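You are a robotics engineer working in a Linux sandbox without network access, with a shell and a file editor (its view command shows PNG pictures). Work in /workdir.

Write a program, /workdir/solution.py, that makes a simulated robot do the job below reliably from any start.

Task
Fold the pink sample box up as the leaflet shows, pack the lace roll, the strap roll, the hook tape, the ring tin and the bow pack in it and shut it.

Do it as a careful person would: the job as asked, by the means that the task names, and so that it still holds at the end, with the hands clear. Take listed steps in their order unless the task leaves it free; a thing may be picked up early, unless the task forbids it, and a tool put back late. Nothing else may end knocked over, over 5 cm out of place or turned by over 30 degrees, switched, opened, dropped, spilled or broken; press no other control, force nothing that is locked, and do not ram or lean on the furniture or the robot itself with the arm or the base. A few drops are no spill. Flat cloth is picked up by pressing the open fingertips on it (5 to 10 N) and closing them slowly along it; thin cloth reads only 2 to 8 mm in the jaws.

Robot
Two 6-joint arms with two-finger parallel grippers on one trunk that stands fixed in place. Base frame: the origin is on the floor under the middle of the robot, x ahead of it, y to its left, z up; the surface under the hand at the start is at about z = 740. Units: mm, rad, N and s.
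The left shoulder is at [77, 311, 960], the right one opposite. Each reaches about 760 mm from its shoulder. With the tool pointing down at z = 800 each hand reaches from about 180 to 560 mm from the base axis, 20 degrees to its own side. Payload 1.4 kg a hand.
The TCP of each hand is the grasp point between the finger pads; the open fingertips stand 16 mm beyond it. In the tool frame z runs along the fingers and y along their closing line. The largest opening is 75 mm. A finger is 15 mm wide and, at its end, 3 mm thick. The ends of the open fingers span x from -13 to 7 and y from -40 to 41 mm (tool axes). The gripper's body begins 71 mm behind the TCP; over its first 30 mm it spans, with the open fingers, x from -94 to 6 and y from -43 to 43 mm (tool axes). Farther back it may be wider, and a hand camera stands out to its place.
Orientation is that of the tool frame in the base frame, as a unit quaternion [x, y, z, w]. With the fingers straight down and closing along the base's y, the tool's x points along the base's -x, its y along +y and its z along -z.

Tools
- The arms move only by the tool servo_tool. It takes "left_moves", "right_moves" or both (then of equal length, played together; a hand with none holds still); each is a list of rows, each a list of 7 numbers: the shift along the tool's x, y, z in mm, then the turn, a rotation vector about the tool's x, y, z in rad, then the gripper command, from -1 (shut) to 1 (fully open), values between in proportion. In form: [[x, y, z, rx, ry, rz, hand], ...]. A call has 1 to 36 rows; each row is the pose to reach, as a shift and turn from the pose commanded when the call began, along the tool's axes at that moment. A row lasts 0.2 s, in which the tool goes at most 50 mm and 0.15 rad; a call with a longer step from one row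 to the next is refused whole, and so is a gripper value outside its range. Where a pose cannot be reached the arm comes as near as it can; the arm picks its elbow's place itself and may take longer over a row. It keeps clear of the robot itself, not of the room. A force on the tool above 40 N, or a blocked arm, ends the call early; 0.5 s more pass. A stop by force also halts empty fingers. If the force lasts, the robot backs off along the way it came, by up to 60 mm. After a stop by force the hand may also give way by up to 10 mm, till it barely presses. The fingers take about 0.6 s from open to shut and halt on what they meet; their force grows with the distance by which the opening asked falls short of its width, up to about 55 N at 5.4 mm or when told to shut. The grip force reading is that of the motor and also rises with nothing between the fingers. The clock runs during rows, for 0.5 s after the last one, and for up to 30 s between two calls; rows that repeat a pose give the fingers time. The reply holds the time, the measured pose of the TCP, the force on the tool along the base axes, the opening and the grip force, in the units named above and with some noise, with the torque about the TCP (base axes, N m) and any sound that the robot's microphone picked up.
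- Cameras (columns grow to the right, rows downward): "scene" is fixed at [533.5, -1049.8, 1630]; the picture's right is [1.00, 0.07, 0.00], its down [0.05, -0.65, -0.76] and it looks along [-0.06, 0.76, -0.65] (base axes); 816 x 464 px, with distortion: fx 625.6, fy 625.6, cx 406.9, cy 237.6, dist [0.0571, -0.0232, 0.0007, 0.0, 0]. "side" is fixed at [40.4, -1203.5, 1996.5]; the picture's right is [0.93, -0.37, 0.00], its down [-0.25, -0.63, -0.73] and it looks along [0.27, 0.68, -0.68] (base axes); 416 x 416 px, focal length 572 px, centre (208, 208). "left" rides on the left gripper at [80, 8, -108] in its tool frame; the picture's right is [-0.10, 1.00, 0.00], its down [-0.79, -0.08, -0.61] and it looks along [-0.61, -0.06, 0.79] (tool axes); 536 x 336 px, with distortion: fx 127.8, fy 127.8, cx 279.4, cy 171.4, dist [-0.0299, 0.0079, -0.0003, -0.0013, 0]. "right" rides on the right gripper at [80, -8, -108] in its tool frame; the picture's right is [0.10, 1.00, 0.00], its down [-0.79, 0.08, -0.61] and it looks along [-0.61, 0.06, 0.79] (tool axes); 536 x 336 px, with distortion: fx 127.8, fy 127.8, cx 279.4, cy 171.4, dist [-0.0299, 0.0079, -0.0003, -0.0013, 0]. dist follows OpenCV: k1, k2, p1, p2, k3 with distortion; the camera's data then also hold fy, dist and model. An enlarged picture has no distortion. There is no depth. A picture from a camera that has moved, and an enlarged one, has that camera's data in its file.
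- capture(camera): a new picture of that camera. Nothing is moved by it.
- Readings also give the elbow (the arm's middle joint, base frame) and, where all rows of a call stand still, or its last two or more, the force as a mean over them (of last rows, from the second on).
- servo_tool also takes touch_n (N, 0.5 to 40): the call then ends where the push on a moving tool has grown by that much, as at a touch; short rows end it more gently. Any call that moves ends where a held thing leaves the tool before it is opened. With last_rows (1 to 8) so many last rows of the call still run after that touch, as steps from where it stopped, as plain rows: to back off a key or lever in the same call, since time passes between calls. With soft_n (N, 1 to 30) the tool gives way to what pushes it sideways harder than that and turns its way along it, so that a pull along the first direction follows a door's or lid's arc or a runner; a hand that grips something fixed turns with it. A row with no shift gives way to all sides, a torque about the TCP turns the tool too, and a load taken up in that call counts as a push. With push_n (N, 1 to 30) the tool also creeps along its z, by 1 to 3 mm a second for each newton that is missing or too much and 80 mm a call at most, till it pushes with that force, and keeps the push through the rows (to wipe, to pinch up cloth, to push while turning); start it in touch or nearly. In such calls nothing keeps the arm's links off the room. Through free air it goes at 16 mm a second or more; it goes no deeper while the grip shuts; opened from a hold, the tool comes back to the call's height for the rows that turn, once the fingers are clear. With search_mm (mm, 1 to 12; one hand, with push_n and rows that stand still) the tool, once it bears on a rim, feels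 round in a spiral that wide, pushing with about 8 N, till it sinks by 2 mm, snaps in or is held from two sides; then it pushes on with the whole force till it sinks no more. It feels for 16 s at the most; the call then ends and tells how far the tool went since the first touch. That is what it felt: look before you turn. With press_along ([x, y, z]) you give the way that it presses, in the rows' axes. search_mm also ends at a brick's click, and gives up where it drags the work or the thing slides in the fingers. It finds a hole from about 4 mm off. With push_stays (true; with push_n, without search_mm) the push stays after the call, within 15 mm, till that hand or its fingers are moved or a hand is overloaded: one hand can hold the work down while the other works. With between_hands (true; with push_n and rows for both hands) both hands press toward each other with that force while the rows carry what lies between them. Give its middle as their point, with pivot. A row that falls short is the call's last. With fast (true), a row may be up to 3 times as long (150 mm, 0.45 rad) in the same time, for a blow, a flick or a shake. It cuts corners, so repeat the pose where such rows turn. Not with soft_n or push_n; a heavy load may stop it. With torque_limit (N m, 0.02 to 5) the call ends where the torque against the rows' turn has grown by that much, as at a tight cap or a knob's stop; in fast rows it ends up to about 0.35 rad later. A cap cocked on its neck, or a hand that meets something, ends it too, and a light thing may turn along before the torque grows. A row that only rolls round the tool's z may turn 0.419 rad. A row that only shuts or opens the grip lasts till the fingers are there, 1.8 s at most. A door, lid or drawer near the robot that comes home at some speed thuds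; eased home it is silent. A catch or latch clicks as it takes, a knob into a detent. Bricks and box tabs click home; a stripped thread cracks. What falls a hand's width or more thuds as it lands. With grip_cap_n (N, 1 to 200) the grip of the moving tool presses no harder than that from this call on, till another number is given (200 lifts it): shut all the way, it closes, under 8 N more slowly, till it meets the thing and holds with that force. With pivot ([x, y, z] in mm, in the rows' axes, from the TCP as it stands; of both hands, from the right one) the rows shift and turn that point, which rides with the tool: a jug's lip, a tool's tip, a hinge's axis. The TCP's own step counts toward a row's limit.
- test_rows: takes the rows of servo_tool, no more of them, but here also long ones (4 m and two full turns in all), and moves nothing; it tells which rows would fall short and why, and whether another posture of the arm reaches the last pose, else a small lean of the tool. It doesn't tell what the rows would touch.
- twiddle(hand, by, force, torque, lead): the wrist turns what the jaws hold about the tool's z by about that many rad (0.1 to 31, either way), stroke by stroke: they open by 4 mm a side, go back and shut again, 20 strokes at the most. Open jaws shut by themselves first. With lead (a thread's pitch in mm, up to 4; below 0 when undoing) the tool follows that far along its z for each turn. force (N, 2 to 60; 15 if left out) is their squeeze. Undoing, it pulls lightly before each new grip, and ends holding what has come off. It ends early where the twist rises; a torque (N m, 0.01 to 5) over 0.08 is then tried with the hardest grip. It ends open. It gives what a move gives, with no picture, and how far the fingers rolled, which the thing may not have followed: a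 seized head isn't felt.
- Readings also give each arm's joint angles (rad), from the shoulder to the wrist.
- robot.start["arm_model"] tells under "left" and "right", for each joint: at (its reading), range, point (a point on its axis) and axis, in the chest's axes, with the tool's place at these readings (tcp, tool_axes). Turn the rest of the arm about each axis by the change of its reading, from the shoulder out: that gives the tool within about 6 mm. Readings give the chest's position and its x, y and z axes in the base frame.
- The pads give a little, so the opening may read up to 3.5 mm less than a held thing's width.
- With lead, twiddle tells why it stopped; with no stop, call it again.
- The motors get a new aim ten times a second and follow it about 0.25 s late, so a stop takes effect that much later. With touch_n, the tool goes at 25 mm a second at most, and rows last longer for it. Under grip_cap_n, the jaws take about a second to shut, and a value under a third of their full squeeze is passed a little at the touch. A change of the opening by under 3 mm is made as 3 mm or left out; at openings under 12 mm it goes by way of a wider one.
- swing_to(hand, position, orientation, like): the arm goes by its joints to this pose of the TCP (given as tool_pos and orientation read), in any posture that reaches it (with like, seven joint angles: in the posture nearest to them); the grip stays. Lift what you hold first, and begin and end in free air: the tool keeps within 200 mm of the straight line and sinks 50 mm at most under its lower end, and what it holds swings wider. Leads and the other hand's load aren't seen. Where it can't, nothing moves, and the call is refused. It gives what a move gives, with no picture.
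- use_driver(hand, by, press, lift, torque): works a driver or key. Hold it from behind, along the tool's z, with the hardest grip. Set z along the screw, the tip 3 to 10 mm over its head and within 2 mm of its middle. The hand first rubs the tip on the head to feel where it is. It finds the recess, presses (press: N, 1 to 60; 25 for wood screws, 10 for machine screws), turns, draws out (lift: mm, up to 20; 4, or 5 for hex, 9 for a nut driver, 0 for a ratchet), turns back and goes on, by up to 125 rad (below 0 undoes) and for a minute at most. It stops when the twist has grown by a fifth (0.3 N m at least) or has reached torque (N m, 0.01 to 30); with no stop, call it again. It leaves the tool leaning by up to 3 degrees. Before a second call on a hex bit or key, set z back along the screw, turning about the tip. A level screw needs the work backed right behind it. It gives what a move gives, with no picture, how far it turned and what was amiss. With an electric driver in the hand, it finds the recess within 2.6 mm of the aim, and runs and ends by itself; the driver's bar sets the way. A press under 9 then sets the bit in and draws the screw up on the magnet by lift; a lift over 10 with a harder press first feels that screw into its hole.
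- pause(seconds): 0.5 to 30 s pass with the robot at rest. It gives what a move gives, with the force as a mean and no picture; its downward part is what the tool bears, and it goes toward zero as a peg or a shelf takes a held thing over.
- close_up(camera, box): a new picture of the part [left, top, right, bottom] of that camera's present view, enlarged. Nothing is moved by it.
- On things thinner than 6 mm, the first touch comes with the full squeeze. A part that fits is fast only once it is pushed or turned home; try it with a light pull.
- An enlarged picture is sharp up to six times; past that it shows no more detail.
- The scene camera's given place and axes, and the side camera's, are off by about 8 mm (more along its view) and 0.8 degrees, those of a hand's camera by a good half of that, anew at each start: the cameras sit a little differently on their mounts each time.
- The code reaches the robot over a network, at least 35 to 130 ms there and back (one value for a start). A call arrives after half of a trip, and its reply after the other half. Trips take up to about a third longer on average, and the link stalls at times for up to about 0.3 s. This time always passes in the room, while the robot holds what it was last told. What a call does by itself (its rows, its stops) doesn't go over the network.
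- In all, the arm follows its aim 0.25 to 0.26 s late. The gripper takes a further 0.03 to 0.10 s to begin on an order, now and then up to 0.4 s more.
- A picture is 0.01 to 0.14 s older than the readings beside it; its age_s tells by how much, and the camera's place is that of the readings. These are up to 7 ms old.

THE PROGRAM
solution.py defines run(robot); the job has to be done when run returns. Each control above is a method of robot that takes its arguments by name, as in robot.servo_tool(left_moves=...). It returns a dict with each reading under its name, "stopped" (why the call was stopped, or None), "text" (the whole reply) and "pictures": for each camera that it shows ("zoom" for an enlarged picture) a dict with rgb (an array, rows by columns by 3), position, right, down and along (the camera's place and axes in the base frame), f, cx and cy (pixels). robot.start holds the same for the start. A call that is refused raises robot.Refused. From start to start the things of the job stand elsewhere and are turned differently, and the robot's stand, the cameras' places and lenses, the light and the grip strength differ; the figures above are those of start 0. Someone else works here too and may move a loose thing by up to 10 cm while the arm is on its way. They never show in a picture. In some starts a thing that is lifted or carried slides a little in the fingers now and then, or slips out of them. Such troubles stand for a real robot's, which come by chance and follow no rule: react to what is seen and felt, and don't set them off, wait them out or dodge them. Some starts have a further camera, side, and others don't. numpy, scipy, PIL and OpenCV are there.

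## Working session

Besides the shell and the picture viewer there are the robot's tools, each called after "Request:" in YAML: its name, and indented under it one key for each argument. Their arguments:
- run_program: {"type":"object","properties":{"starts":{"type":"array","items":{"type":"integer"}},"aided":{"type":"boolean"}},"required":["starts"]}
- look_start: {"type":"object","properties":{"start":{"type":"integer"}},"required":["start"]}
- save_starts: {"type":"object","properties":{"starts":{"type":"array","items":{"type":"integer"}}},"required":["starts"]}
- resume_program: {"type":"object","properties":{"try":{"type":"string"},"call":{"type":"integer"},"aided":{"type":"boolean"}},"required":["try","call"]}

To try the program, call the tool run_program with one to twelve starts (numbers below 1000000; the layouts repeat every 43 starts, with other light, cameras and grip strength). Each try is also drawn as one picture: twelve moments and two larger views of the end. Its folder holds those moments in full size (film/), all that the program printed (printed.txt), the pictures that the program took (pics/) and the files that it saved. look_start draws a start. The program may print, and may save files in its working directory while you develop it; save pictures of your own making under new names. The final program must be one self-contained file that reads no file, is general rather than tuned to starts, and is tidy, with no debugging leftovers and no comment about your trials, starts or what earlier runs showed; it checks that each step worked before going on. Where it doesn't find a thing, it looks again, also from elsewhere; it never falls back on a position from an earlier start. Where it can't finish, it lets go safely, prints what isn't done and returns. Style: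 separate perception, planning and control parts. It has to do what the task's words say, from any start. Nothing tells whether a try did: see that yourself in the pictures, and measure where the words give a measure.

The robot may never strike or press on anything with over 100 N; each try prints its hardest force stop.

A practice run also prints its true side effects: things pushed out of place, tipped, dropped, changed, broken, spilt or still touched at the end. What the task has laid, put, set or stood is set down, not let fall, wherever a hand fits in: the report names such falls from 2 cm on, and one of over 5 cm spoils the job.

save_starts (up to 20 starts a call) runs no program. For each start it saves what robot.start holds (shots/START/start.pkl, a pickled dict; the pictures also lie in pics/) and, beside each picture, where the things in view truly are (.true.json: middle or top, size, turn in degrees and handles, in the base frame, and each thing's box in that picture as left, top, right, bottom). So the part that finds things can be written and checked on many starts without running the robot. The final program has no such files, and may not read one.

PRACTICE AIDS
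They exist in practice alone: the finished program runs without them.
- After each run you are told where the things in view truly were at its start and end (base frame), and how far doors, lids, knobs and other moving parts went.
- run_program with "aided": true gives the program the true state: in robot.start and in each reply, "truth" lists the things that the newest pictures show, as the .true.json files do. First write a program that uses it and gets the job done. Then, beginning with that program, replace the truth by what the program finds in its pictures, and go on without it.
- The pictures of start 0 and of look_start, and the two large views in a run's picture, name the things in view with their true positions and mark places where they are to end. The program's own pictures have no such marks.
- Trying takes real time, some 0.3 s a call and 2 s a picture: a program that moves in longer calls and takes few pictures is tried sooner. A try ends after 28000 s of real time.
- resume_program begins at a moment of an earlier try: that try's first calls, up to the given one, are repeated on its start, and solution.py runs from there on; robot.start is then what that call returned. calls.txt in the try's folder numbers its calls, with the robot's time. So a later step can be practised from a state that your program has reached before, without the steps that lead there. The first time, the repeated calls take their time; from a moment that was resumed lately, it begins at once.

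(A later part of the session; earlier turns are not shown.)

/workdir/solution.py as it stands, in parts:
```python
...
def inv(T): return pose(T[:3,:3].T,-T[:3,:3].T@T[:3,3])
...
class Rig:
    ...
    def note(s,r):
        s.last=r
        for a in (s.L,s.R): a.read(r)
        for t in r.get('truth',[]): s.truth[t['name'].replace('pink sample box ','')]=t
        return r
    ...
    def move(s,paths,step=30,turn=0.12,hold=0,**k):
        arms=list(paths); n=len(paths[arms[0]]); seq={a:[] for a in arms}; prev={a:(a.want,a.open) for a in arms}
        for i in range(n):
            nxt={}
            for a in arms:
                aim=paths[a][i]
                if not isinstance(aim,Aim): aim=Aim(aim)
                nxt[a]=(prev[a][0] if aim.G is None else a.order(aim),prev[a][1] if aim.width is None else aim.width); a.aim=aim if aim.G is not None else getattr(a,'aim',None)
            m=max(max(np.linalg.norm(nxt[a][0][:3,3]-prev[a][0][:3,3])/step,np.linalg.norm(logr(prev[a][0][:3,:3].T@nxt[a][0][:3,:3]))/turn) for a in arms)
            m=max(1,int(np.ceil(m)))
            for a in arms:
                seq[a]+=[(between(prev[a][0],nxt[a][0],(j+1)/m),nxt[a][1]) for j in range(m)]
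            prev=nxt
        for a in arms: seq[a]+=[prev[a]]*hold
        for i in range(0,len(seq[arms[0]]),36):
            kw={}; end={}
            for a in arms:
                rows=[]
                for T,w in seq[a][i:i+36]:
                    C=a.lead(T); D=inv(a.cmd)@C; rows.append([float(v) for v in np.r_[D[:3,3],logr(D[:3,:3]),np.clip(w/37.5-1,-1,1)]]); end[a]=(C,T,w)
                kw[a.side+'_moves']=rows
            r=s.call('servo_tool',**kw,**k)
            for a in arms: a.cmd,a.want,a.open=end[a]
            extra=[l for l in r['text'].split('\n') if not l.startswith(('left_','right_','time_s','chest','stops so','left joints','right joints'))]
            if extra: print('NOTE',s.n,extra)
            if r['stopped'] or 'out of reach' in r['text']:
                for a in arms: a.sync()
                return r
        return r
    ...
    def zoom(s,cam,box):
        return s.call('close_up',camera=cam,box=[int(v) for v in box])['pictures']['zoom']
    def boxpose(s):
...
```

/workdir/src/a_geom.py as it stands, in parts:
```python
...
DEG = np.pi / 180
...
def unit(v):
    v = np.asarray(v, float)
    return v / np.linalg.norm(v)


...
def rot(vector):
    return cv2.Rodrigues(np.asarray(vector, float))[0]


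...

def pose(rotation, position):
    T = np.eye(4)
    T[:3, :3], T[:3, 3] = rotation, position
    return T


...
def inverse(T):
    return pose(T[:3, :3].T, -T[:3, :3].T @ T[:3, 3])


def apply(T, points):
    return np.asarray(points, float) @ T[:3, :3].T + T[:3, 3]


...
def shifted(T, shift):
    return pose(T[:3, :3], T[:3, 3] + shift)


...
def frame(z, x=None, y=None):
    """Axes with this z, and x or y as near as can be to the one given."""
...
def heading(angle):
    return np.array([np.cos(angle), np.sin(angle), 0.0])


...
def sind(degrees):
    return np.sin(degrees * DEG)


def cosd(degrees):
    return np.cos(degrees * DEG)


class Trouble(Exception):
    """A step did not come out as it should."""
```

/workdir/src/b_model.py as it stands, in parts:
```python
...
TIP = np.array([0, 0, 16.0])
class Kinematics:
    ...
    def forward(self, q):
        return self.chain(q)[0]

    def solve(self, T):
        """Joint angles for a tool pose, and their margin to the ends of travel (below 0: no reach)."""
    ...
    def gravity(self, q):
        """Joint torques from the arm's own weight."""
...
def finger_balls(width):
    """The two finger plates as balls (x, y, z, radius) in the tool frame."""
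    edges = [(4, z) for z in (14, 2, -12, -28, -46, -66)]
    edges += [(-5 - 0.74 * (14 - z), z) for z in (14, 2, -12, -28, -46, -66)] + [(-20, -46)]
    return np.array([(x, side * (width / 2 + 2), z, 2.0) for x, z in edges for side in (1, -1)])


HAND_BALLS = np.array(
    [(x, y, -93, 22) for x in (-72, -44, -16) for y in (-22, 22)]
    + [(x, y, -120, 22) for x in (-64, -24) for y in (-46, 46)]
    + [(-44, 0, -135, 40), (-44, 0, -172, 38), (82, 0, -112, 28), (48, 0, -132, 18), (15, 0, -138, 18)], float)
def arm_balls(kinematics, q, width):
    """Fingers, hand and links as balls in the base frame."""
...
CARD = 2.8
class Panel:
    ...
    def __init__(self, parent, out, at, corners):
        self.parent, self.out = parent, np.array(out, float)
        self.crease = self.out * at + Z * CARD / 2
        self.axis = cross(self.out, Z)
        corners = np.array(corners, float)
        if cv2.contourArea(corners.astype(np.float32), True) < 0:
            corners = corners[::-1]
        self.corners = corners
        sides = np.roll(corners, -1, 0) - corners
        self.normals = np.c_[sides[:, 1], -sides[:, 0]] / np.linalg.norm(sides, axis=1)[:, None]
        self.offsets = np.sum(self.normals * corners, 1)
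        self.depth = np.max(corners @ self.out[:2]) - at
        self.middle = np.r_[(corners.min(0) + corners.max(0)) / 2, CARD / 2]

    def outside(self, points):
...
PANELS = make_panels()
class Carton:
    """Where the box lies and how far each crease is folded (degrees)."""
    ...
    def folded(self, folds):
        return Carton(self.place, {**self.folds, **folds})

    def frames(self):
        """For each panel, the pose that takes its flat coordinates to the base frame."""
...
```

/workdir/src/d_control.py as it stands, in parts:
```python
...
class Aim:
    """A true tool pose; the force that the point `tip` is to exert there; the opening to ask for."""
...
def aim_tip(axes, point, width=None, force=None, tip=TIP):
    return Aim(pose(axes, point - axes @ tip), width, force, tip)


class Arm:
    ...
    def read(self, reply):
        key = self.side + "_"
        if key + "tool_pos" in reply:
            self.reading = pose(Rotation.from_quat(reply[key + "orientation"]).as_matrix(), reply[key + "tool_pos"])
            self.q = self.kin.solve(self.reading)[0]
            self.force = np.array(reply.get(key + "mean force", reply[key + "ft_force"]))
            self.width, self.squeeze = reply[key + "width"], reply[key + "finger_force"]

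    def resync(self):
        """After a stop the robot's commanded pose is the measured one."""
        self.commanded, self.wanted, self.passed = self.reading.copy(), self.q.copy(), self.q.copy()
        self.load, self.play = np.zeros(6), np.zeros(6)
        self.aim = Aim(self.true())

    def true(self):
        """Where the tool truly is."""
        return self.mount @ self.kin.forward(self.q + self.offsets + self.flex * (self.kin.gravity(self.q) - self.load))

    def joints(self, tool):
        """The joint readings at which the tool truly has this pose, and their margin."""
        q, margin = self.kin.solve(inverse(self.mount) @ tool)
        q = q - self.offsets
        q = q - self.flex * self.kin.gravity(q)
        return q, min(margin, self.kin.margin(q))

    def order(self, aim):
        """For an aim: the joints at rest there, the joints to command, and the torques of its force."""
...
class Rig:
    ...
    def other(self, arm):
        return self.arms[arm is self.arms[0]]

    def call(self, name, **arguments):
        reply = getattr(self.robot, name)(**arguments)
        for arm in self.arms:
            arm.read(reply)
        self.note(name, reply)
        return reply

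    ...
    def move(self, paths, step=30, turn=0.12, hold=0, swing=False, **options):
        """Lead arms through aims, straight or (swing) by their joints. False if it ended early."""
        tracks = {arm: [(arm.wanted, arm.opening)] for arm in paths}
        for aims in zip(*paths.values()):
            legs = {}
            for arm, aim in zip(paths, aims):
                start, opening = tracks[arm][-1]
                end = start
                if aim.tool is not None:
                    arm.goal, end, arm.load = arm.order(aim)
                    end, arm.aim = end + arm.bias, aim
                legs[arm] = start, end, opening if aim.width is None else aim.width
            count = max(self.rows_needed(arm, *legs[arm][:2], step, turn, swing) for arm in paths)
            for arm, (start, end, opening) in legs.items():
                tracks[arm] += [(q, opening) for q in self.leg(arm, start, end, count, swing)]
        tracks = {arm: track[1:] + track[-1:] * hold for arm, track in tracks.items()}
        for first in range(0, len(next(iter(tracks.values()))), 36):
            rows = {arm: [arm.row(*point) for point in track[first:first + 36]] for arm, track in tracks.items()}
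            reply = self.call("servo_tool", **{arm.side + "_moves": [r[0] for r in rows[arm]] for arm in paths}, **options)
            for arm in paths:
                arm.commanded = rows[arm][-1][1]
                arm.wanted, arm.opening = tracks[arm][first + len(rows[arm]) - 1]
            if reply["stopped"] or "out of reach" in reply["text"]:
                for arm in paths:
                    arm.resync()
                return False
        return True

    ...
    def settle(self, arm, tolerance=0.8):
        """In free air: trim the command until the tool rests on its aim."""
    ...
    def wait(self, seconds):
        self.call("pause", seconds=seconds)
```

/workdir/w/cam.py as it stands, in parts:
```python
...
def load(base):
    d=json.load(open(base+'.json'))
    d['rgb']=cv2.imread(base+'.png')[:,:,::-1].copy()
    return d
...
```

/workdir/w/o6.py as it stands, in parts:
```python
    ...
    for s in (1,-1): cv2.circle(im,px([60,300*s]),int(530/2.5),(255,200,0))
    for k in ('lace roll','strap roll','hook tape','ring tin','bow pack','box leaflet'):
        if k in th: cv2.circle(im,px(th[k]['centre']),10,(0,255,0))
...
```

```bash
cd /workdir/src; cat > e_plan.py <<'E'

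# ---------------------------------------------------------------------------
# Planning: hand poses for each fold, and the choice among them
# ---------------------------------------------------------------------------

MAX_LEAD = 125          # how far a command may lie beyond the tool before the arm counts as blocked
FINGERS = len(finger_balls(0))


def trunk_gap(balls):
    """Distance of the hand from the plate that carries the shoulders, and from its column."""
    hand = balls[:FINGERS + len(HAND_BALLS) + 2]
    plate = np.linalg.norm(np.maximum(np.abs(hand[:, :3] - [30, 0, 890]) - [120, 420, 30], 0), axis=1)
    return np.min(np.minimum(plate, np.hypot(hand[:, 0], hand[:, 1]) - 90) - hand[:, 3])


def mutual_gap(first, second):
    apart = np.linalg.norm(first[:, None, :3] - second[None, :, :3], axis=2)
    return np.min(apart - first[:, None, 3] - second[None, :, 3])


def shortfall(value, enough, least):
    """0 from `enough` up, 1 at `least`, and steeply more below that."""
    lack = max(0.0, (enough - value) / (enough - least))
    return lack ** 2 + (10 * lack if lack > 1 else 0)


class Stage:
    """An aim, the box as it is at that moment, and the panels that the fingers may touch."""

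    def __init__(self, aim, carton, touching=(), width=None):
        self.aim, self.carton, self.touching = aim, carton, touching
        self.width = aim.width if width is None else width


class Planner:
    UNFIT = 10

    def __init__(self, room):
        self.room = room

    def balls(self, arm, aim, width):
        """The arm where it will be and where it will be commanded to be."""
        rest, ordered, _ = arm.order(aim)
        real = arm_balls(arm.kin, arm.kin.solve(aim.tool)[0], width)
        return real if aim.force is None else np.vstack([real, arm_balls(arm.kin, ordered, width)])

    def flaws(self, arm, stage, other=None, spare=None):
        aim = stage.aim
        margin = arm.joints(aim.tool)[1]
        if margin < 0:
            return {"reach": self.UNFIT * (2 - margin)}
        flaws = {"reach": shortfall(margin, 0.3, 0.04)}
        if aim.force is not None:
            rest, ordered, _ = arm.order(aim)
            lead = np.linalg.norm(arm.kin.forward(ordered)[:3, 3] - arm.kin.forward(rest)[:3, 3])
            flaws["lead"] = shortfall(-lead, -60, -MAX_LEAD) + shortfall(arm.kin.margin(ordered), 0.1, 0.01)
        balls = arm_balls(arm.kin, arm.kin.solve(aim.tool)[0], stage.width)
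        fingers, body = balls[:FINGERS], balls[FINGERS:]
        flaws["card"] = max(shortfall(stage.carton.gap(body), 20, 2),
                            shortfall(stage.carton.gap(fingers, stage.touching), 8, 1))
        flaws["table"] = shortfall(np.min(body[:, 2] - body[:, 3]) - self.room.height, 25, 6)
        flaws["room"] = shortfall(self.room.gap(balls, spare), 18, 3)
        both = self.balls(arm, aim, stage.width)
        flaws["trunk"] = shortfall(trunk_gap(both), 50, 10)
        if other is not None:
            flaws["arms"] = shortfall(mutual_gap(both, other), 60, 15)
        return flaws

    def cost(self, arm, stages, other=None, limit=np.inf, spare=None):
        worst = {}
        for stage in stages:
            for name, value in self.flaws(arm, stage, other, spare).items():
                worst[name] = max(worst.get(name, 0), value)
            if sum(worst.values()) > limit:
                break
        self.worst = worst
        return sum(worst.values())

    def best(self, moves, carton, other=None, spare=None):
        """The cheapest of some moves (each has an arm, stages and a cost of its own), and its cost."""
        choice, least = None, np.inf
        for move in sorted(moves, key=lambda m: m.dislike):
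            if move.dislike < least:
                cost = move.dislike + self.cost(move.arm, move.stages(carton), other, least - move.dislike, spare)
                if cost < least:
                    choice, least = move, cost
        return choice, least


def crease_of(carton, name, along=0.0):
    """A point of a panel's crease, the way out from it while flat, and the way the panel then turns."""
    panel = PANELS[name]
    T = carton.frames()[panel.parent]
    middle = panel.crease + panel.axis * (panel.middle @ panel.axis + along)
    return apply(T, middle), T[:3, :3] @ panel.out, T[:3, 2]


class Straddle:
    """One hand across a crease: one finger stands on the parent panel, the other lifts the edge."""

    def __init__(self, arm, name, side, lean, along, press):
        self.arm, self.name, self.side, self.lean, self.along, self.press = arm, name, side, lean, along, press
        self.depth = PANELS[name].depth
        self.dislike = abs(lean) / 60 + abs(along) / 300 + (22 - press) / 8

    def axes(self, out, tilt):
        return frame(out * sind(tilt) - Z * cosd(tilt), y=(out * cosd(tilt) + Z * sind(tilt)) * self.side) \
            @ rot(self.lean * DEG * Y)

    def stand(self, carton, tilt, inset, height, width, press=0, ask=None):
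        """The inner fingertip `inset` inside the crease and `height` over the card."""
        crease, out, _ = crease_of(carton, self.name, self.along)
        axes = self.axes(out, tilt)
        tip = np.array([5 * np.clip(-10 * axes[2, 0], -1, 1), -self.side * width / 2, 16])
        return aim_tip(axes, crease - out * inset + Z * (CARD / 2 + height), ask, -Z * press if press else None, tip)

    def clasp(self, carton, angle, radius, press=0, ask=None):
        """The fingers flat on both faces of the panel, their tips `radius` from the crease."""
        crease, out, _ = crease_of(carton, self.name, self.along)
        point = crease + radius * (out * cosd(angle) + Z * sind(angle))
        return aim_tip(self.axes(out, angle - 90), point, ask, -Z * press if press else None)

    def inset(self, rest):
        return min(68 - self.depth * cosd(rest), 0.7 * self.depth)

    def span(self, rest, tilt):
        """The opening at which the edge stays where it met the outer finger."""
        inset = self.inset(rest)
        rise = min(0.85, (max(0, self.depth * sind(rest) - 2) + inset * sind(tilt)) / self.depth)
        return self.depth * np.sqrt(1 - rise ** 2) + inset * cosd(tilt)

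    def stages(self, carton):
        touch = (self.name, PANELS[self.name].parent)
        rest = carton.folds[self.name]
        return [Stage(self.stand(carton, -2, self.inset(rest), 0, 75, self.press), carton, touch, 75),
                Stage(self.stand(carton, 33, self.inset(rest), 0, 45, self.press), carton, touch, 45),
                Stage(self.clasp(carton, 137, 14, 5), carton, touch, 10)]

    @staticmethod
    def options(arms, name):
        reach = 50 if name.endswith("side") else 60 if name == "lid flap" else 20
        middle = (14 if "right" in name else -14) * ("wing" in name) * np.sign(PANELS[name].axis[1] * PANELS[name].out[0])
        return [Straddle(arm, name, side, lean, middle + along * reach, press)
                for arm in arms for side in (1, -1) for lean in range(-30, 31, 10)
                for along in (-1, -0.5, 0, 0.5, 1) for press in (22, 19, 16)]


class Hold:
    """Both open fingertips pressed on a panel that lies on the table."""

    def __init__(self, arm, spot, turn, lean, press, dislike=0.0):
        self.arm, self.spot, self.turn, self.lean, self.press = arm, spot, turn, lean, press
        self.dislike = dislike + abs(lean) / 60

    def aim(self, carton, height=0, press=0):
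        axes = carton.place[:3, :3] @ frame(-Z, x=heading(self.turn * DEG)) @ rot(self.lean * DEG * Y)
        tip = np.array([5 * np.clip(-10 * axes[2, 0], -1, 1), 0, 16])
        return aim_tip(axes, apply(carton.place, [*self.spot, CARD + height]), 60, -Z * press if press else None, tip)

    def stages(self, carton):
        return [Stage(self.aim(carton, 0, self.press), carton, ("base", "back wall", "lid"))]


class Poke:
    """Shut fingers that push a panel along a list of (folds, point, push) in the box's frame."""

    def __init__(self, arm, way, touching, slant, lean, turn, twist=0):
        self.arm, self.way, self.touching = arm, way, touching
        self.slant, self.lean, self.turn, self.twist = slant, lean, turn, twist
        self.dislike = lean / 50 + abs(twist) / 200

    def aims(self, carton):
        aims = []
        down = -Z * cosd(self.lean) - heading(self.slant * DEG) * sind(self.lean)
        for i, (_, point, push, normal) in enumerate(self.way):
            axes = frame(down, x=heading((self.turn + self.twist * i / (len(self.way) - 1)) * DEG))
            corners = np.array([(x, y, 16) for x in (6, -6) for y in (3, -3)]
                               + [(x, y, 0) for x in (6, -18) for y in (3.5, -3.5)])
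            weights = np.exp(corners @ axes.T @ normal / 1.5)
            tip = weights @ corners / weights.sum()
            tip[2] = 16
            R = carton.place[:3, :3]
            aims.append(aim_tip(R @ axes, apply(carton.place, point), 0, R @ push if np.any(push) else None, tip))
        return aims

    def stages(self, carton):
        picks = sorted({0, len(self.way) // 3, 2 * len(self.way) // 3, len(self.way) - 1})
        aims = self.aims(carton)
        return [Stage(aims[i], carton.folded(self.way[i][0]), self.touching) for i in picks]


def ear_way(carton, name, force=2.3, last=145):
    """The fingertip's arc behind an ear."""
    panel, way = PANELS[name], []
    local = Carton(np.eye(4), carton.folds)
    side = np.sign(panel.middle[0])
    first = carton.folds[name]
    for angle in [first] + list(np.linspace(first, last, 8)):
        T = local.folded({name: angle}).frames()[name]
        normal = unit(T[:3, 2] * [1, 1, 0])
        point = apply(T, [side * 124, panel.out[1] * (78.3 + 32), 0]) - normal * (0 if way else 9)
        push = normal * force * min(1, (angle - first) / 40)
        way.append(({name: min(angle, 135)}, point, push, normal))
    return way

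E
cat > t_truth.py <<'E'

# ---- practice scaffolding ----
np.set_printoptions(precision=2, suppress=True, linewidth=200)
ITEMS = {"lace roll": (27, 24), "strap roll": (26, 18), "hook tape": (24, 28), "ring tin": (23.5, 20), "bow pack": (36, 22)}


class Room:
    def __init__(self):
        self.height = 740.0
        self.items = {}
        self.foot = 665

    def gap(self, balls, spare=None):
        least = np.min(self.foot + 0.3 * (balls[:, 2] - self.height) - balls[:, 0] - balls[:, 3]
                       + np.maximum(0, np.abs(balls[:, 1] - 50) - 200))
        for name, p in self.items.items():
            if name != spare:
                r, h = ITEMS[name]
                d = np.hypot(np.maximum(0, np.hypot(*(balls[:, :2] - p[:2]).T) - r), np.maximum(0, balls[:, 2] - self.height - h))
                least = min(least, np.min(d - balls[:, 3]))
        return least


def project(c, P):
    P = np.asarray(P, float); sh = P.shape[:-1]; P = P.reshape(-1, 3) - np.array(c['position'])
    z = P @ np.array(c['along']); x = P @ np.array(c['right']) / z; y = P @ np.array(c['down']) / z
    if c.get('dist') is not None:
        k1, k2, p1, p2, k3 = c['dist']; r2 = x * x + y * y; g = 1 + k1 * r2 + k2 * r2 ** 2 + k3 * r2 ** 3
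        x, y = x * g + 2 * p1 * x * y + p2 * (r2 + 2 * x * x), y * g + p1 * (r2 + 2 * y * y) + 2 * p2 * x * y
    return np.stack([c['f'] * x + c['cx'], c.get('fy', c['f']) * y + c['cy']], -1).reshape(sh + (2,))


def short(k): return ''.join(w[0] for w in k.split()) if ' ' in k else k


class TruthRig(Rig):
    def __init__(self, robot):
        self.truth = {}; self.n = 0
        super().__init__(robot)
        self.note('start', robot.start); self.n = 0
        L, R = self.arms
        R.offsets = np.radians([-0.61, 0.1, -0.69, -3.54, -2.57, -1.31]); R.mount = twist(np.r_[np.radians([-0.09, -1.06, 0.12]), 2.15, -5.32, -1.5]); R.flex = np.radians([0, 0.06, 0.14, 0.57, 1.36, 0])
        L.offsets = np.radians([-0.44, -0.2, -0.05, 1.4, 0.69, 0.19]); L.mount = twist(np.r_[np.radians([0.16, -0.74, -0.27]), 18.77, 0.48, -2.77]); L.flex = np.radians([0, 0.04, 0.17, 0.84, 1.01, 0])
        L.resync(); R.resync()

    def note(self, name, r):
        self.n += 1
        for t in r.get('truth', []): self.truth[t['name'].replace('pink sample box ', '')] = t
        if name in ('servo_tool', 'pause'):
            extra = [l for l in r['text'].split('\n') if not l.startswith(('left_', 'right_', 'time_s', 'chest', 'stops so', 'left joints', 'right joints'))]
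            if extra: print('NOTE', self.n, extra)


class TruthEyes:
    def __init__(self, rig):
        self.rig = rig; self.room = Room(); self.cam = pickle.loads(CAM0); self.carton = None; self.refresh()

    def refresh(self):
        T = self.rig.truth
        if 'pink sample box' not in T: return
        b = T['pink sample box']
        self.carton = Carton(pose(rot(Z * b['yaw'] * DEG), b['centre'][:2] + [740]), {k: t['now'] for k, t in T.items() if 'now' in t})
        self.room.items = {k: np.array(T[k]['centre']) for k in ITEMS if k in T}

    def zoom(self, P, half, cam='scene'):
        c = self.cam[cam]; u, v = project(c, P); h = half * c['f'] / np.linalg.norm(np.array(P) - c['position']); H, W = c['shape']
        self.rig.call('close_up', camera=cam, box=[int(v) for v in [max(0, u - h), max(0, v - h), min(W, u + h), min(H, v + h)]])

    def look(self, tag='', arm=None, cam='scene', half=190):
        P = apply(self.carton.place, [0, getattr(self, 'focus', 0), 30]) if self.carton else [430, 50, 760]
        self.zoom(P, half, cam); self.refresh()
        if tag:
            b = self.rig.truth['pink sample box']; Bi = inverse(self.carton.place)
            s = '' if arm is None else '%s F%s w%.1f/%.0f' % (apply(Bi @ arm.true(), arm.aim.tip).round(), (Bi[:3, :3] @ arm.force).round(), arm.width, arm.squeeze)
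            now = {short(k): round(v) for k, v in self.carton.folds.items()}; old = getattr(self, 'old', {})
            print(self.rig.n, tag, s, ' '.join('%s=%d' % (k, v) for k, v in now.items() if v != old.get(k, 0)), '| box', *map(int, b['centre']), int(b['yaw']), b['tilt'] or '')
            self.old = now
        return self.carton

E
cat > f_job.py <<'E'

# ---------------------------------------------------------------------------
# The job
# ---------------------------------------------------------------------------

class Job:
    def __init__(self, rig, eyes):
        self.rig, self.eyes, self.room = rig, eyes, eyes.room
        self.planner = Planner(self.room)

    @property
    def carton(self):
        return self.eyes.carton

    def choose(self, moves, what, other=None, spare=None):
        move, cost = self.planner.best(moves, self.carton, other, spare)
        self.planner.cost(move.arm, move.stages(self.carton), other, spare=spare)
        print("plan", what, move.arm.side, {k: v for k, v in vars(move).items() if k not in ("arm", "way", "touching", "dislike", "name", "depth")},
              {k: round(float(v), 1) for k, v in self.planner.worst.items() if v > 0.1})
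        if cost > Planner.UNFIT:
            raise Trouble("no clear posture for the " + what)
        return move

    # -- moving about --

    def raised(self, arm, tool, height):
        """The nearest pose within reach that has the fingertips at least this high over the table."""
        lift = max(0, self.room.height + height - apply(tool, TIP)[2])
        q = np.clip(arm.joints(shifted(tool, Z * lift))[0], arm.kin.range[:, 0] + 0.03, arm.kin.range[:, 1] - 0.03)
        return arm.pose_at(q)

    def rise(self, arm, height=100):
        self.rig.move({arm: [Aim(self.raised(arm, arm.aim.tool, height))]}, step=35)

    def travel(self, arm, aim, height=100):
        self.rise(arm, height)
        self.rig.move({arm: [Aim(self.raised(arm, aim.tool, height), aim.width)]}, step=45, turn=0.135, swing=True)
        self.rig.move({arm: [aim]}, step=25, hold=1)

    def park(self, arm):
        arm.bias[:] = 0
        self.rise(arm, 130)
        home = pose(frame(-Z, x=[-0.5, -0.8 * arm.sign, 0]), [200, 560 * arm.sign, 950])
        self.rig.move({arm: [Aim(home)]}, step=45, turn=0.135, swing=True)

    # -- folding with one hand --

    def stroke(self, grip, tilt, squeeze):
        """Pinch the panel's edge and tilt the hand about the standing finger. True if the jaws then lie flat on it."""
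        rig, arm, carton, press = self.rig, grip.arm, self.carton, grip.press
        rest = carton.folds[grip.name]
        inset = grip.inset(rest)
        rig.move({arm: [grip.stand(carton, -2.2, inset, 9, 75, ask=75)]}, step=15, hold=1)
        rig.settle(arm)
        rig.move({arm: [grip.stand(carton, -2.2, inset, 0, 75), grip.stand(carton, -2.2, inset, 0, 75, press)]}, step=10, hold=1)
        rig.move({arm: [grip.stand(carton, -2.2, inset, 0, grip.span(rest, 0), press, ask=0)]}, hold=4, grip_cap_n=squeeze)
        slack = arm.width - grip.span(rest, 0)
        rig.move({arm: [grip.stand(carton, t, inset, 0, grip.span(rest, t) + slack, press) for t in np.linspace(0, tilt, 6)]},
                 step=12, turn=0.08)
        self.eyes.look("tilt", arm)
        if rest > 24:
            rig.move({arm: [grip.stand(carton, tilt, inset, 0, inset * 0.83 + 2, press)]}, step=8, hold=3)
        if arm.width < 10:
            return True
        width = arm.width
        rig.move({arm: [grip.stand(carton, tilt - 8, inset, 0, width, press), grip.stand(carton, tilt - 10, inset, 0, 75, press, ask=75),
                        grip.stand(carton, tilt - 10, inset, 0, 75, press), grip.stand(carton, tilt - 15, inset, 0, 75),
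                        grip.stand(carton, 0, inset, 12, 75)]}, step=18, turn=0.1)
        return False

    def fold_up(self, name, slide=None, dwell=10, last=139):
        rig = self.rig
        grip = self.choose(Straddle.options(rig.arms, name), name)
        arm = grip.arm
        self.park(rig.other(arm))
        self.travel(arm, grip.stand(self.carton, -2.2, grip.inset(self.carton.folds[name]), 30, 75, ask=75))
        for attempt in range(5):
            rest = self.carton.folds[name]
            if self.stroke(grip, 26 if rest < 8 else 33, grip.press * (0.5 if rest < 24 else 0.56)):
                break
            self.eyes.look("free", arm)
        else:
            raise Trouble("the %s would not come up" % name)
        self.eyes.look("flush", arm)
        carton = self.carton
        radius = np.linalg.norm(apply(arm.true(), TIP) - crease_of(carton, name, grip.along)[0])
        rig.move({arm: [grip.clasp(carton, 120, radius, 6), grip.clasp(carton, 90, radius, 2)]}, step=15, turn=0.1)
        self.eyes.look("upright", arm)
        if slide is not None:
            rig.move({arm: [Aim(slide @ inverse(self.carton.place) @ arm.true())]}, step=10, hold=1)
            self.eyes.look("slid", arm)
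        rig.grip(arm, 14, hold=1)
        carton = self.eyes.look()
        rig.move({arm: [grip.clasp(carton, 85, 14)]}, step=10, hold=1)
        rig.grip(arm, 0, hold=3, grip_cap_n=30)
        rig.move({arm: [grip.clasp(carton, a, 14, 5) for a in np.linspace(90, last, 4)]}, step=12, turn=0.1, hold=1)
        self.eyes.look("over", arm)
        rig.wait(dwell)
        rig.move({arm: [grip.clasp(carton, a, 14, p) for a, p in ((120, 4), (100, 2), (85, 0))]}, step=12, turn=0.1)
        rig.move({arm: [grip.clasp(carton, 85, 14, ask=25), grip.clasp(carton, 85, 14), grip.clasp(carton, 85, 70)]}, step=20)
        self.eyes.look("done", arm)

    # -- folding with two hands --

    def hold_down(self, hold):
        arm = hold.arm
        self.travel(arm, hold.aim(self.carton, 8))
        self.rig.settle(arm, 2)
        self.rig.move({arm: [hold.aim(self.carton), hold.aim(self.carton, 0, hold.press)]}, step=10, hold=1)

    def let_up(self, hold):
        self.rig.move({hold.arm: [hold.aim(self.carton), hold.aim(self.carton, 15)]}, step=18)

    def nearer_arm(self, direction):
        """The arm on the side of the box to which this direction of the box points."""
        return self.rig.arms[int((self.carton.place[:3, :3] @ direction)[1] < 0)]

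    def pair(self, moves, holds, what):
        """A move for one hand and a hold for the other that keep clear of each other."""
        planner, carton = self.planner, self.carton
        holds = sorted(((h.dislike + planner.cost(h.arm, h.stages(carton)), i, h) for i, h in enumerate(holds)))
        moves = sorted(((m.dislike + planner.cost(m.arm, m.stages(carton), limit=Planner.UNFIT), i, m) for i, m in enumerate(moves)))
        holds = [(c, h, planner.balls(h.arm, h.stages(carton)[0].aim, 60)) for c, _, h in holds[:150] if c < Planner.UNFIT]
        best = (Planner.UNFIT, None, None)
        for cost, _, move in moves[:60]:
            if not holds or cost + holds[0][0] > best[0]:
                break
            swept = np.vstack([planner.balls(move.arm, s.aim, s.width) for s in move.stages(carton)])
            for more, hold, balls in holds:
                if cost + more < best[0]:
                    total = cost + more + shortfall(mutual_gap(swept, balls), 60, 15)
                    if total < best[0]:
                        best = total, move, hold
        if best[1] is None:
            raise Trouble("no clear postures for the " + what)
        for m in best[1:]:
            print("plan", what, round(best[0], 1), m.arm.side, {k: v for k, v in vars(m).items() if k not in ("arm", "way", "touching", "dislike")})
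        return best[1:]

    def fold_ear(self, name, dwell=10):
        rig, out = self.rig, PANELS[name].out
        arm = self.nearer_arm(out)
        way = ear_way(self.carton, name)
        touching = (name,)
        pokes = [Poke(arm, way, touching, slant, lean, turn, twist) for lean, slant in [(0, 0)] + [(l, s) for l in (10, 20) for s in range(0, 360, 45)]
                 for turn in range(0, 360, 30) for twist in (0,)]
        holds = [Hold(rig.other(arm), (x, -out[1] * y), turn, lean, 18, y / 200) for x in (-40, 0, 40) for y in (30, 55)
                 for turn in range(0, 360, 30) for lean in (-20, -10, 0, 10, 20)]
        poke, hold = self.pair(pokes, holds, name)
        self.park(arm)
        self.hold_down(hold)
        aims = poke.aims(self.eyes.look())
        self.travel(arm, aims[0])
        rig.settle(arm, 1.5)
        rig.move({arm: aims[1:5]}, step=10)
        self.eyes.look("half", arm)
        rig.move({arm: aims[5:]}, step=10, hold=2)
        self.eyes.look("in", arm)
        rig.wait(dwell)
        poke.way = ear_way(self.carton.folded({name: 60}), name, 0, 135)[:0:-1]
        rig.move({arm: poke.aims(self.carton)[::2]}, step=15)
        self.rise(arm)
        self.let_up(hold)
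        self.rise(hold.arm)
        self.eyes.look("done", arm)

E
python3 - <<'E'
import re
p='/workdir/src/d_control.py'; s=open(p).read()
s=s.replace('''    def true(self):
        """Where the tool truly is."""
        return self.mount @ self.kin.forward(self.q + self.offsets + self.flex * (self.kin.gravity(self.q) - self.load))
''','''    def pose_at(self, q, load=0):
        """Where the tool truly is at these joint readings."""
        return self.mount @ self.kin.forward(q + self.offsets + self.flex * (self.kin.gravity(q) - load))

    def true(self):
        return self.pose_at(self.q, self.load)
''')
open(p,'w').write(s)
E
cd /workdir; cat > w/build.sh <<'E'
#!/bin/bash
# build.sh main.py : aided experiment build
cd /workdir
python3 - <<'P' > w/cam0.py
import pickle,base64
st=pickle.load(open('/workdir/shots/0/start.pkl','rb'))
d={k:{**{a:(b.tolist() if hasattr(b,'tolist') else b) for a,b in v.items() if a!='rgb'},'shape':v['rgb'].shape[:2]} for k,v in st['pictures'].items()}
print('import pickle\nCAM0=%r'%pickle.dumps(d))
P
cat src/a_geom.py src/b_model.py src/d_control.py src/e_plan.py w/cam0.py src/t_truth.py src/f_job.py $1 > solution.py
E
chmod +x w/build.sh
cat > w/x1.py <<'E'
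def run(robot):
    rig=TruthRig(robot); job=Job(rig,TruthEyes(rig))
    job.fold_up('right side',slide=pose(rot(-178*DEG*Z),[415,60,740]))
    job.fold_up('left side')
    for n in ('right front ear','left front ear','right back ear','left back ear'): job.fold_ear(n)
E
cat > w/mock.py <<'E'
import sys,pickle,json,runpy,numpy as np,glob,time
from scipy.spatial.transform import Rotation as Rot
class Mock:
    class Refused(Exception): pass
    def __init__(s,n,ns,edit=None):
        s.start=pickle.load(open('/workdir/shots/%d/start.pkl'%n,'rb')); s.ns=ns
        th={}
        for f in glob.glob('/workdir/shots/%d/pics/*.true.json'%n):
            for t in json.load(open(f))['things']: th[t['name']]=t
        for k,v in (edit or {}).items():
            if k=='box': th['pink sample box'].update(centre=[v[0],v[1],741],yaw=v[2])
            else:
                for p in ns['PANELS']:
                    if ns['short'](p)==k: th['pink sample box '+p]=dict(name='pink sample box '+p,now=v)
        s.start['truth']=list(th.values()); s.r={k:v for k,v in s.start.items() if k not in('pictures','arm_model')}; s.c=0
    def servo_tool(s,**k):
        for side in ('left','right'):
            rows=k.get(side+'_moves')
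            if not rows: continue
            assert len(rows)<=36; a=np.array([[0]*7]+rows); assert abs(a[:,6]).max()<=1
            assert np.linalg.norm(np.diff(a[:,:3],axis=0),axis=1).max()<=50,'step'
            assert (Rot.from_rotvec(a[:-1,3:6]).inv()*Rot.from_rotvec(a[1:,3:6])).magnitude().max()<=0.15,'turn'
            R=Rot.from_quat(s.r[side+'_orientation']); r=rows[-1]
            s.r[side+'_tool_pos']=list(np.array(s.r[side+'_tool_pos'])+R.apply(r[:3])); R=R*Rot.from_rotvec(r[3:6]); s.r[side+'_orientation']=list(R.as_quat())
            if 'grip_cap_n' in k: s.c+=1
            s.r[side+'_width']=(r[6]+1)*37.5 if r[6]>-1 or 'grip_cap_n' not in k else 62
        return dict(s.r,stopped=None,text='time_s')
    def test_rows(s,**k): return dict(text='time_s',stopped=None)
    def pause(s,**k): return dict(s.r,stopped=None,text='time_s')
    def close_up(s,camera,box): return dict(pictures={'zoom':s.start['pictures'][camera]},text='',stopped=None,truth=s.r['truth'])
    def capture(s,camera): return dict(pictures={camera:s.start['pictures'][camera]},text='',stopped=None)
if __name__=='__main__':
    ns=runpy.run_path('/workdir/solution.py'); t=time.time()
    ns['run'](Mock(int(sys.argv[1]),ns,eval('dict(%s)'%(sys.argv[2] if len(sys.argv)>2 else ''))));print('cpu',time.time()-t)
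E
w/build.sh w/x1.py; python3 w/mock.py 0 'box=(415,60,-178),rs=80,ls=80' 2>&1 | cut -c1-220 | grep -v -E "^[0-9]+ "
```

```text
plan right side left {'side': -1, 'lean': -20, 'along': np.float64(50.0), 'press': 22} {'reach': 0.4, 'lead': 0.5}
plan left side left {'side': 1, 'lean': 0, 'along': np.float64(-50.0), 'press': 16} {'lead': 0.5}
plan right front ear 0.7 left {'slant': 0, 'lean': 0, 'turn': 60, 'twist': 0}
plan right front ear 0.7 right {'spot': (-40, np.float64(55.0)), 'turn': 30, 'lean': -10, 'press': 18}
plan left front ear 0.4 left {'slant': 270, 'lean': 10, 'turn': 330, 'twist': 0}
plan left front ear 0.4 right {'spot': (40, np.float64(30.0)), 'turn': 150, 'lean': 0, 'press': 18}
plan right back ear 0.4 right {'slant': 45, 'lean': 10, 'turn': 300, 'twist': 0}
plan right back ear 0.4 left {'spot': (-40, np.float64(-30.0)), 'turn': 330, 'lean': 0, 'press': 18}
plan left back ear 0.8 right {'slant': 45, 'lean': 20, 'turn': 30, 'twist': 0}
plan left back ear 0.8 left {'spot': (40, np.float64(-30.0)), 'turn': 60, 'lean': 10, 'press': 18}
cpu 16.713160514831543
```

Request:
run_program:
  starts: [0]
  aided: true

```text
start 0: the program crashed; ended at 99 s after 60 calls; force stops 0; side effects: none; picture: runs/025_start0/film.png
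truly, at the start (base frame, mm): pink sample box middle [466.0, 69.0, 741.0], turned -167.0 degrees; lace roll middle [466.0, 343.0, 752.0], turned 137.0 degrees; pink sample box inside top [467.0, 67.0, 743.0], turned -167.0 degrees; strap roll middle [613.0, 293.0, 749.0], turned 169.0 degrees; hook tape middle [696.0, -281.0, 754.0], turned 41.0 degrees; ring tin middle [546.0, -323.0, 750.0], turned -33.0 degrees; bow pack middle [530.0, -407.0, 751.0], turned -65.0 degrees; pink sample box right lid wing middle [400.0, -158.0, 741.0], turned to 0.0 degrees (shut 90.0, open 0.0); pink sample box right back ear middle [368.0, -60.0, 741.0], turned to 0.0 degrees (shut 90.0, open 0.0); pink sample box lid middle [511.0, -130.0, 741.0], turned to 0.0 degrees (shut 90.0, open 0.0); pink sample box lid flap middle [532.0, -222.0, 741.0], turned to 0.0 degrees (shut 90.0, open 0.0); pink sample box back wall middle [489.0, -33.0, 741.0], turned to -0.0 degrees (shut 90.0, open 0.0); pink sample box right side middle [345.0, 41.0, 741.0], turned to 0.0 degrees (shut 90.0, open 0.0); pink sample box inner wall middle [432.0, 220.0, 741.0], turned to 0.0 degrees (shut 90.0, open 0.0); pink sample box left lid wing middle [623.0, -107.0, 741.0], turned to 0.0 degrees (shut 90.0, open 0.0); pink sample box wall top middle [438.0, 196.0, 741.0], turned to -0.0 degrees (shut 90.0, open 0.0)
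truly, at the end (base frame, mm): pink sample box middle [422.0, 60.0, 742.0], turned -178.0 degrees; lace roll middle [466.0, 343.0, 752.0], turned 137.0 degrees; pink sample box inside top [422.0, 58.0, 743.0], turned -178.0 degrees; strap roll middle [613.0, 293.0, 749.0], turned 169.0 degrees; hook tape middle [696.0, -281.0, 754.0], turned 41.0 degrees; ring tin middle [546.0, -323.0, 750.0], turned -33.0 degrees; bow pack middle [530.0, -407.0, 751.0], turned -65.0 degrees; pink sample box right front ear middle [314.0, 164.0, 764.0], turned to -0.9 degrees (shut 90.0, open 0.0); pink sample box right side middle [317.0, 57.0, 764.0], turned to 82.1 degrees (shut 90.0, open 0.0); pink sample box front wall middle [419.0, 164.0, 742.0], turned to 0.1 degrees (shut 90.0, open 0.0); pink sample box wall top middle [418.0, 190.0, 742.0], turned to -0.0 degrees (shut 90.0, open 0.0); pink sample box inner wall middle [417.0, 215.0, 742.0], turned to -0.0 degrees (shut 90.0, open 0.0); pink sample box right back ear middle [320.0, -47.0, 764.0], turned to -0.9 degrees (shut 90.0, open 0.0); pink sample box back wall middle [425.0, -44.0, 742.0], turned to -0.1 degrees (shut 90.0, open 0.0); pink sample box left front ear middle [543.0, 170.0, 742.0], turned to 0.1 degrees (shut 90.0, open 0.0); pink sample box left side middle [546.0, 63.0, 742.0], turned to 0.1 degrees (shut 90.0, open 0.0)
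truly, parts that move: pink sample box right lid wing turns from 90 (shut) to 0 (open) degrees: 0 at the start, 0 to 0 on the way, 0 at the end; pink sample box right back ear turns from 90 (shut) to 0 (open) degrees: 0 at the start, -5.5 to 0 on the way, -0.9 at the end; pink sample box lid turns from 90 (shut) to 0 (open) degrees: 0 at the start, 0 to 0 on the way, 0 at the end; pink sample box lid flap turns from 90 (shut) to 0 (open) degrees: 0 at the start, 0 to 0 on the way, 0 at the end; pink sample box back wall turns from 90 (shut) to 0 (open) degrees: -0 at the start, -0.2 to -0 on the way, -0.1 at the end; pink sample box right side turns from 90 (shut) to 0 (open) degrees: 0 at the start, 0 to 138.1 on the way, 82.1 at the end; pink sample box inner wall turns from 90 (shut) to 0 (open) degrees: 0 at the start, 0 to 0 on the way, -0 at the end; pink sample box left lid wing turns from 90 (shut) to 0 (open) degrees: 0 at the start, 0 to 0 on the way, 0 at the end
plan right side left {'side': -1, 'lean': -20, 'along': np.float64(50.0), 'press': 22} {'reach': 0.5, 'lead': 0.6}
13 tilt [ 80. -50.   5.] F[ 2.  1. 23.] w59.7/7 rs=41 | box 466 69 741 -167 
15 free [ 79. -51.  15.] F[ 1. -2.  0.] w74.8/0 rs=17 | box 466 69 742 -167 
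23 tilt [ 83. -50.   4.] F[-2.  0. 22.] w49.6/6 rs=67 | box 469 69 741 -168 
25 free [ 86. -51.  13.] F[-2.  1. -1.] w74.8/0 rs=34 | box 474 69 742 -168 
33 tilt [ 70. -49.   2.] F[-5.  2. 19.] w35.9/0 rs=103 | box 473 70 741 -168 
36 free [ 77. -50.  15.] F[-3.  2. -1.] w75.0/0 rs=68 rfe=-1 rbe=-1 | box 478 69 742 -169 
44 tilt [ 65. -50.  -1.] F[-1. -0. 23.] w16.2/5 rs=135 rfe=-2 rbe=-2 | box 475 69 741 -169 
46 flush [ 83. -52.   3.] F[ 4.  0. 22.] w3.3/11 rs=129 rfe=-1 rbe=-1 | box 475 69 742 -169 
48 upright [102. -46.  15.] F[-2. -0. -2.] w2.9/9 rs=90 | box 474 71 742 -169 
50 slid [102. -47.  15.] F[-3.  2. -2.] w2.9/8 rs=89 | box 419 61 742 -177 
56 over [ 92. -51.  12.] F[ 1. -1.  5.] w2.4/30 rs=138 rfe=-3 rbe=-4 | box 422 60 741 -178 
60 done [108. -49.  71.] F[-2.  0. -2.] w25.3/0 rs=82 rfe=-1 rbe=-1 | box 422 60 742 -178 
plan left side left {'side': 1, 'lean': -10, 'along': np.float64(-50.0), 'press': 16} {'lead': 11.1}
Traceback (most recent call last):
  File "solution.py", line 888, in run
    job.fold_up('left side')
    ~~~~~~~~~~~^^^^^^^^^^^^^
  File "solution.py", line 791, in fold_up
    grip = self.choose(Straddle.options(rig.arms, name), name)
  File "solution.py", line 739, in choose
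    raise Trouble("no clear posture for the " + what)
<run_path>.Trouble: no clear posture for the left side
```

```bash
cd /workdir; cat > w/t2.py <<'E'
import sys; sys.path.insert(0,'w')
import runpy; from mock import *
ns=runpy.run_path('solution.py'); globals().update(ns)
m=Mock(0,ns,dict(box=(422,60,-178),rs=82)); rig=TruthRig(m); job=Job(rig,TruthEyes(rig)); P=job.planner
for lean in (-20,-10,0,10):
  for along in (-50,0):
    s=Straddle(rig.arms[0],'left side',1,lean,along,16)
    print(lean,along,[{k:round(float(v),1) for k,v in P.flaws(s.arm,t).items() if v>0.1} for t in s.stages(job.carton)], s.arm.joints(s.stages(job.carton)[0].aim.tool))
E
python3 w/t2.py
```

```text
-20 -50 [{}, {'lead': 13.5}, {}] (array([ 0.34,  1.1 ,  1.01,  0.89,  1.21, -1.18]), np.float64(0.6126889432081641))
-20 0 [{}, {'lead': 14.2}, {}] (array([ 0.43,  1.21,  0.79,  0.97,  1.22, -1.08]), np.float64(0.5106495271405516))
-10 -50 [{}, {'lead': 11.1}, {}] (array([ 0.4 ,  1.2 ,  0.81,  1.05,  1.38, -1.13]), np.float64(0.45492742522190865))
-10 0 [{'reach': 21.3}, {'lead': 11.4}, {}] (array([ 0.49,  1.49,  0.23,  1.33,  1.38, -1.05]), np.float64(-0.12519190502939015))
0 -50 [{'reach': 11.6}, {'lead': 0.6}, {}] (array([ 0.45,  1.37,  0.5 ,  1.27,  1.53, -1.09]), np.float64(0.026907528188456098))
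0 0 [{'reach': 27.5}, {'lead': 0.7}, {}] (array([ 0.53,  1.5 ,  0.23,  1.41,  1.53, -1.01]), np.float64(-0.7511584542861236))
10 -50 [{'reach': 25.4}, {'lead': 0.4}, {}] (array([ 0.49,  1.52,  0.23,  1.48,  1.68, -1.05]), np.float64(-0.5352189717832747))
10 0 [{'reach': 34.3}, {'lead': 0.4}, {}] (array([ 0.57,  1.52,  0.23,  1.49,  1.67, -0.97]), np.float64(-1.4271974331404822))
```

```bash
cd /workdir; python3 - <<'E'
p='src/f_job.py'; s=open(p).read()
s=s.replace('''        if rest > 24:
            rig.move({arm: [grip.stand(carton, tilt, inset, 0, inset * 0.83 + 2, press)]}, step=8, hold=3)
        if arm.width < 10:
            return True
''','''        flush = inset * cosd(tilt) + 2
        if arm.width < grip.span(rest, tilt) + slack - 4:
            rig.move({arm: [grip.stand(carton, tilt, inset, 0, flush, press)]}, step=8, hold=3)
        if arm.width < flush + 7:
            rig.move({arm: [grip.clasp(carton, 90 + tilt, 14, 5)]}, step=15, hold=2)
            return True
''')
a=s.index("        self.eyes.look(\"flush\", arm)"); b=s.index("        self.eyes.look(\"over\", arm)")
s=s[:a]+'''        carton = self.eyes.look("flush", arm)
        rig.move({arm: [grip.clasp(carton, 125, 14, 5, ask=0), grip.clasp(carton, last, 14, 5)]}, step=12, turn=0.1, hold=2, grip_cap_n=30)
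'''+s[b:]
s=s.replace("def fold_up(self, name, slide=None, dwell=10, last=139):","def fold_up(self, name, dwell=10, last=139):")
s=s.replace('''    # -- folding with two hands --
''','''    def slide(self, place):
        """Take a standing wall between the fingers and draw the box to this place."""
        rig = self.rig
        walls = [name for name in ("right side", "left side") if self.carton.folds[name] > 60]
        draw = self.choose([Draw(Straddle(arm, name, side, lean, along, 22), place) for arm in rig.arms for name in walls
                            for side in (1, -1) for lean in range(-30, 31, 10) for along in (-30, 0, 30)], "slide")
        arm, grip, carton = draw.arm, draw.grip, self.carton
        angle = carton.folds[grip.name]
        self.park(rig.other(arm))
        self.travel(arm, grip.clasp(carton, angle, 60, ask=30))
        rig.settle(arm, 1.5)
        rig.move({arm: [grip.clasp(carton, angle, 18)]}, step=15, hold=1)
        rig.grip(arm, 0, hold=3, grip_cap_n=20)
        rig.move({arm: [grip.clasp(Carton(place, carton.folds), angle, 18)]}, step=10, turn=0.06, hold=1)
        rig.grip(arm, 25, hold=2)
        self.rise(arm)
        self.eyes.look("slid", arm)

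    # -- folding with two hands --
''')
s=s.replace("if self.stroke(grip, 26 if rest < 8 else 33,","if self.stroke(grip, 26 if rest < 8 else 32,")
s=s.replace('"name", "depth")}','"name", "depth", "grip", "place")}')
open(p,'w').write(s)
p='src/e_plan.py'; s=open(p).read()
s=s.replace("MAX_LEAD = 125 ","MAX_LEAD = 135 ").replace("self.stand(carton, 33,","self.stand(carton, 32,")
s=s.replace('''        reach = 50 if name.endswith("side") else 60 if name == "lid flap" else 20
        middle = (14 if "right" in name else -14) * ("wing" in name) * np.sign(PANELS[name].axis[1] * PANELS[name].out[0])
        return [Straddle(arm, name, side, lean, middle + along * reach, press)
                for arm in arms for side in (1, -1) for lean in range(-30, 31, 10)
''','''        reach = 25 if "wing" in name else 56
        return [Straddle(arm, name, side, lean, along * reach, press)
                for arm in arms for side in (1, -1) for lean in range(-30, 31, 6)
''')
s=s.replace('''class Hold:
''','''class Draw:
    """A standing wall held between the fingers, from where the box is to another place."""

    def __init__(self, grip, place):
        self.arm, self.grip, self.place, self.dislike = grip.arm, grip, place, grip.dislike

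    def stages(self, carton):
        name = self.grip.name
        return [Stage(self.grip.clasp(c, carton.folds[name], 18), c, (name,), 30)
                for c in (carton, Carton(self.place, carton.folds))]


class Hold:
''')
open(p,'w').write(s)
p='src/b_model.py'; s=open(p).read()
s=s.replace('''        self.depth = np.max(corners @ self.out[:2]) - at
        self.middle = np.r_[(corners.min(0) + corners.max(0)) / 2, CARD / 2]
''','''        reach = corners @ self.out[:2] - at
        self.depth = reach.max()
        self.edge = np.r_[corners[reach > self.depth - 1].mean(0), CARD / 2]      # the middle of its outer edge
''')
open(p,'w').write(s)
s=open('src/e_plan.py').read().replace("panel.middle","panel.edge"); open('src/e_plan.py','w').write(s)
E
cat > w/x1.py <<'E'
def run(robot):
    rig=TruthRig(robot); job=Job(rig,TruthEyes(rig)); job.eyes.look()
    job.slide(pose(rot(-178*DEG*Z),[395,70,740]))
    job.fold_up('left side')
    for n in ('right front ear','left front ear','right back ear','left back ear'): job.fold_ear(n)
E
w/build.sh w/x1.py; python3 w/mock.py 0 'box=(395,70,-178),rs=80' 2>&1 | cut -c1-220 | grep -v -E "^[0-9]+ "
```

```text
/workdir/solution.py:18: RuntimeWarning: invalid value encountered in divide
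  return v / np.linalg.norm(v)
numpy/linalg/_linalg.py:2431: RuntimeWarning: invalid value encountered in det
  r = _umath_linalg.det(a, signature=signature)
plan slide left {} {}
plan left side left {'side': 1, 'lean': 12, 'along': -56, 'press': 22} {'lead': 0.7}
plan right front ear 0.6 left {'slant': 270, 'lean': 10, 'turn': 60, 'twist': 0}
plan right front ear 0.6 right {'spot': (0, np.float64(55.0)), 'turn': 30, 'lean': 0, 'press': 18}
plan left front ear 0.2 left {'slant': 0, 'lean': 0, 'turn': 0, 'twist': 0}
plan left front ear 0.2 right {'spot': (40, np.float64(30.0)), 'turn': 30, 'lean': 0, 'press': 18}
Traceback (most recent call last):
  File "/workdir/w/mock.py", line 34, in <module>
    ns['run'](Mock(int(sys.argv[1]),ns,eval('dict(%s)'%(sys.argv[2] if len(sys.argv)>2 else ''))));print('cpu',time.time()-t)
    ~~~~~~~~~^^^^^^^^^^^^^^^^^^^^^^^^^^^^^^^^^^^^^^^^^^^^^^^^^^^^^^^^^^^^^^^^^^^^^^^^^^^^^^^^^^^^^
  File "/workdir/solution.py", line 910, in run
    for n in ('right front ear','left front ear','right back ear','left back ear'): job.fold_ear(n)
                                                                                    ~~~~~~~~~~~~^^^
  File "/workdir/solution.py", line 892, in fold_ear
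    self.travel(arm, aims[0])
    ~~~~~~~~~~~^^^^^^^^^^^^^^
  File "/workdir/solution.py", line 767, in travel
    self.rig.move({arm: [Aim(self.raised(arm, aim.tool, height), aim.width)]}, step=45, turn=0.135, swing=True)
    ~~~~~~~~~~~~~^^^^^^^^^^^^^^^^^^^^^^^^^^^^^^^^^^^^^^^^^^^^^^^^^^^^^^^^^^^^^^^^^^^^^^^^^^^^^^^^^^^^^^^^^^^^^^
  File "/workdir/solution.py", line 387, in move
    count = max(self.rows_needed(arm, *legs[arm][:2], step, turn, swing) for arm in paths)
  File "/workdir/solution.py", line 387, in <genexpr>
    count = max(self.rows_needed(arm, *legs[arm][:2], step, turn, swing) for arm in paths)
                ~~~~~~~~~~~~~~~~^^^^^^^^^^^^^^^^^^^^^^^^^^^^^^^^^^^^^^^^
  File "/workdir/solution.py", line 415, in rows_needed
    need = max(max(np.linalg.norm(D[:3, 3]) / step, np.linalg.norm(rotvec(D[:3, :3])) / turn) for D in strides)
  File "/workdir/solution.py", line 415, in <genexpr>
    need = max(max(np.linalg.norm(D[:3, 3]) / step, np.linalg.norm(rotvec(D[:3, :3])) / turn) for D in strides)
                                                                   ~~~~~~^^^^^^^^^^^
  File "/workdir/solution.py", line 30, in rotvec
    return Rotation.from_matrix(matrix).as_rotvec()
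           ~~~~~~~~~~~~~~~~~~~~^^^^^^^^
  File "scipy/spatial/transform/_rotation.pyx", line 1159, in scipy.spatial.transform._rotation.Rotation.from_matrix
numpy.linalg.LinAlgError: SVD did not converge
```

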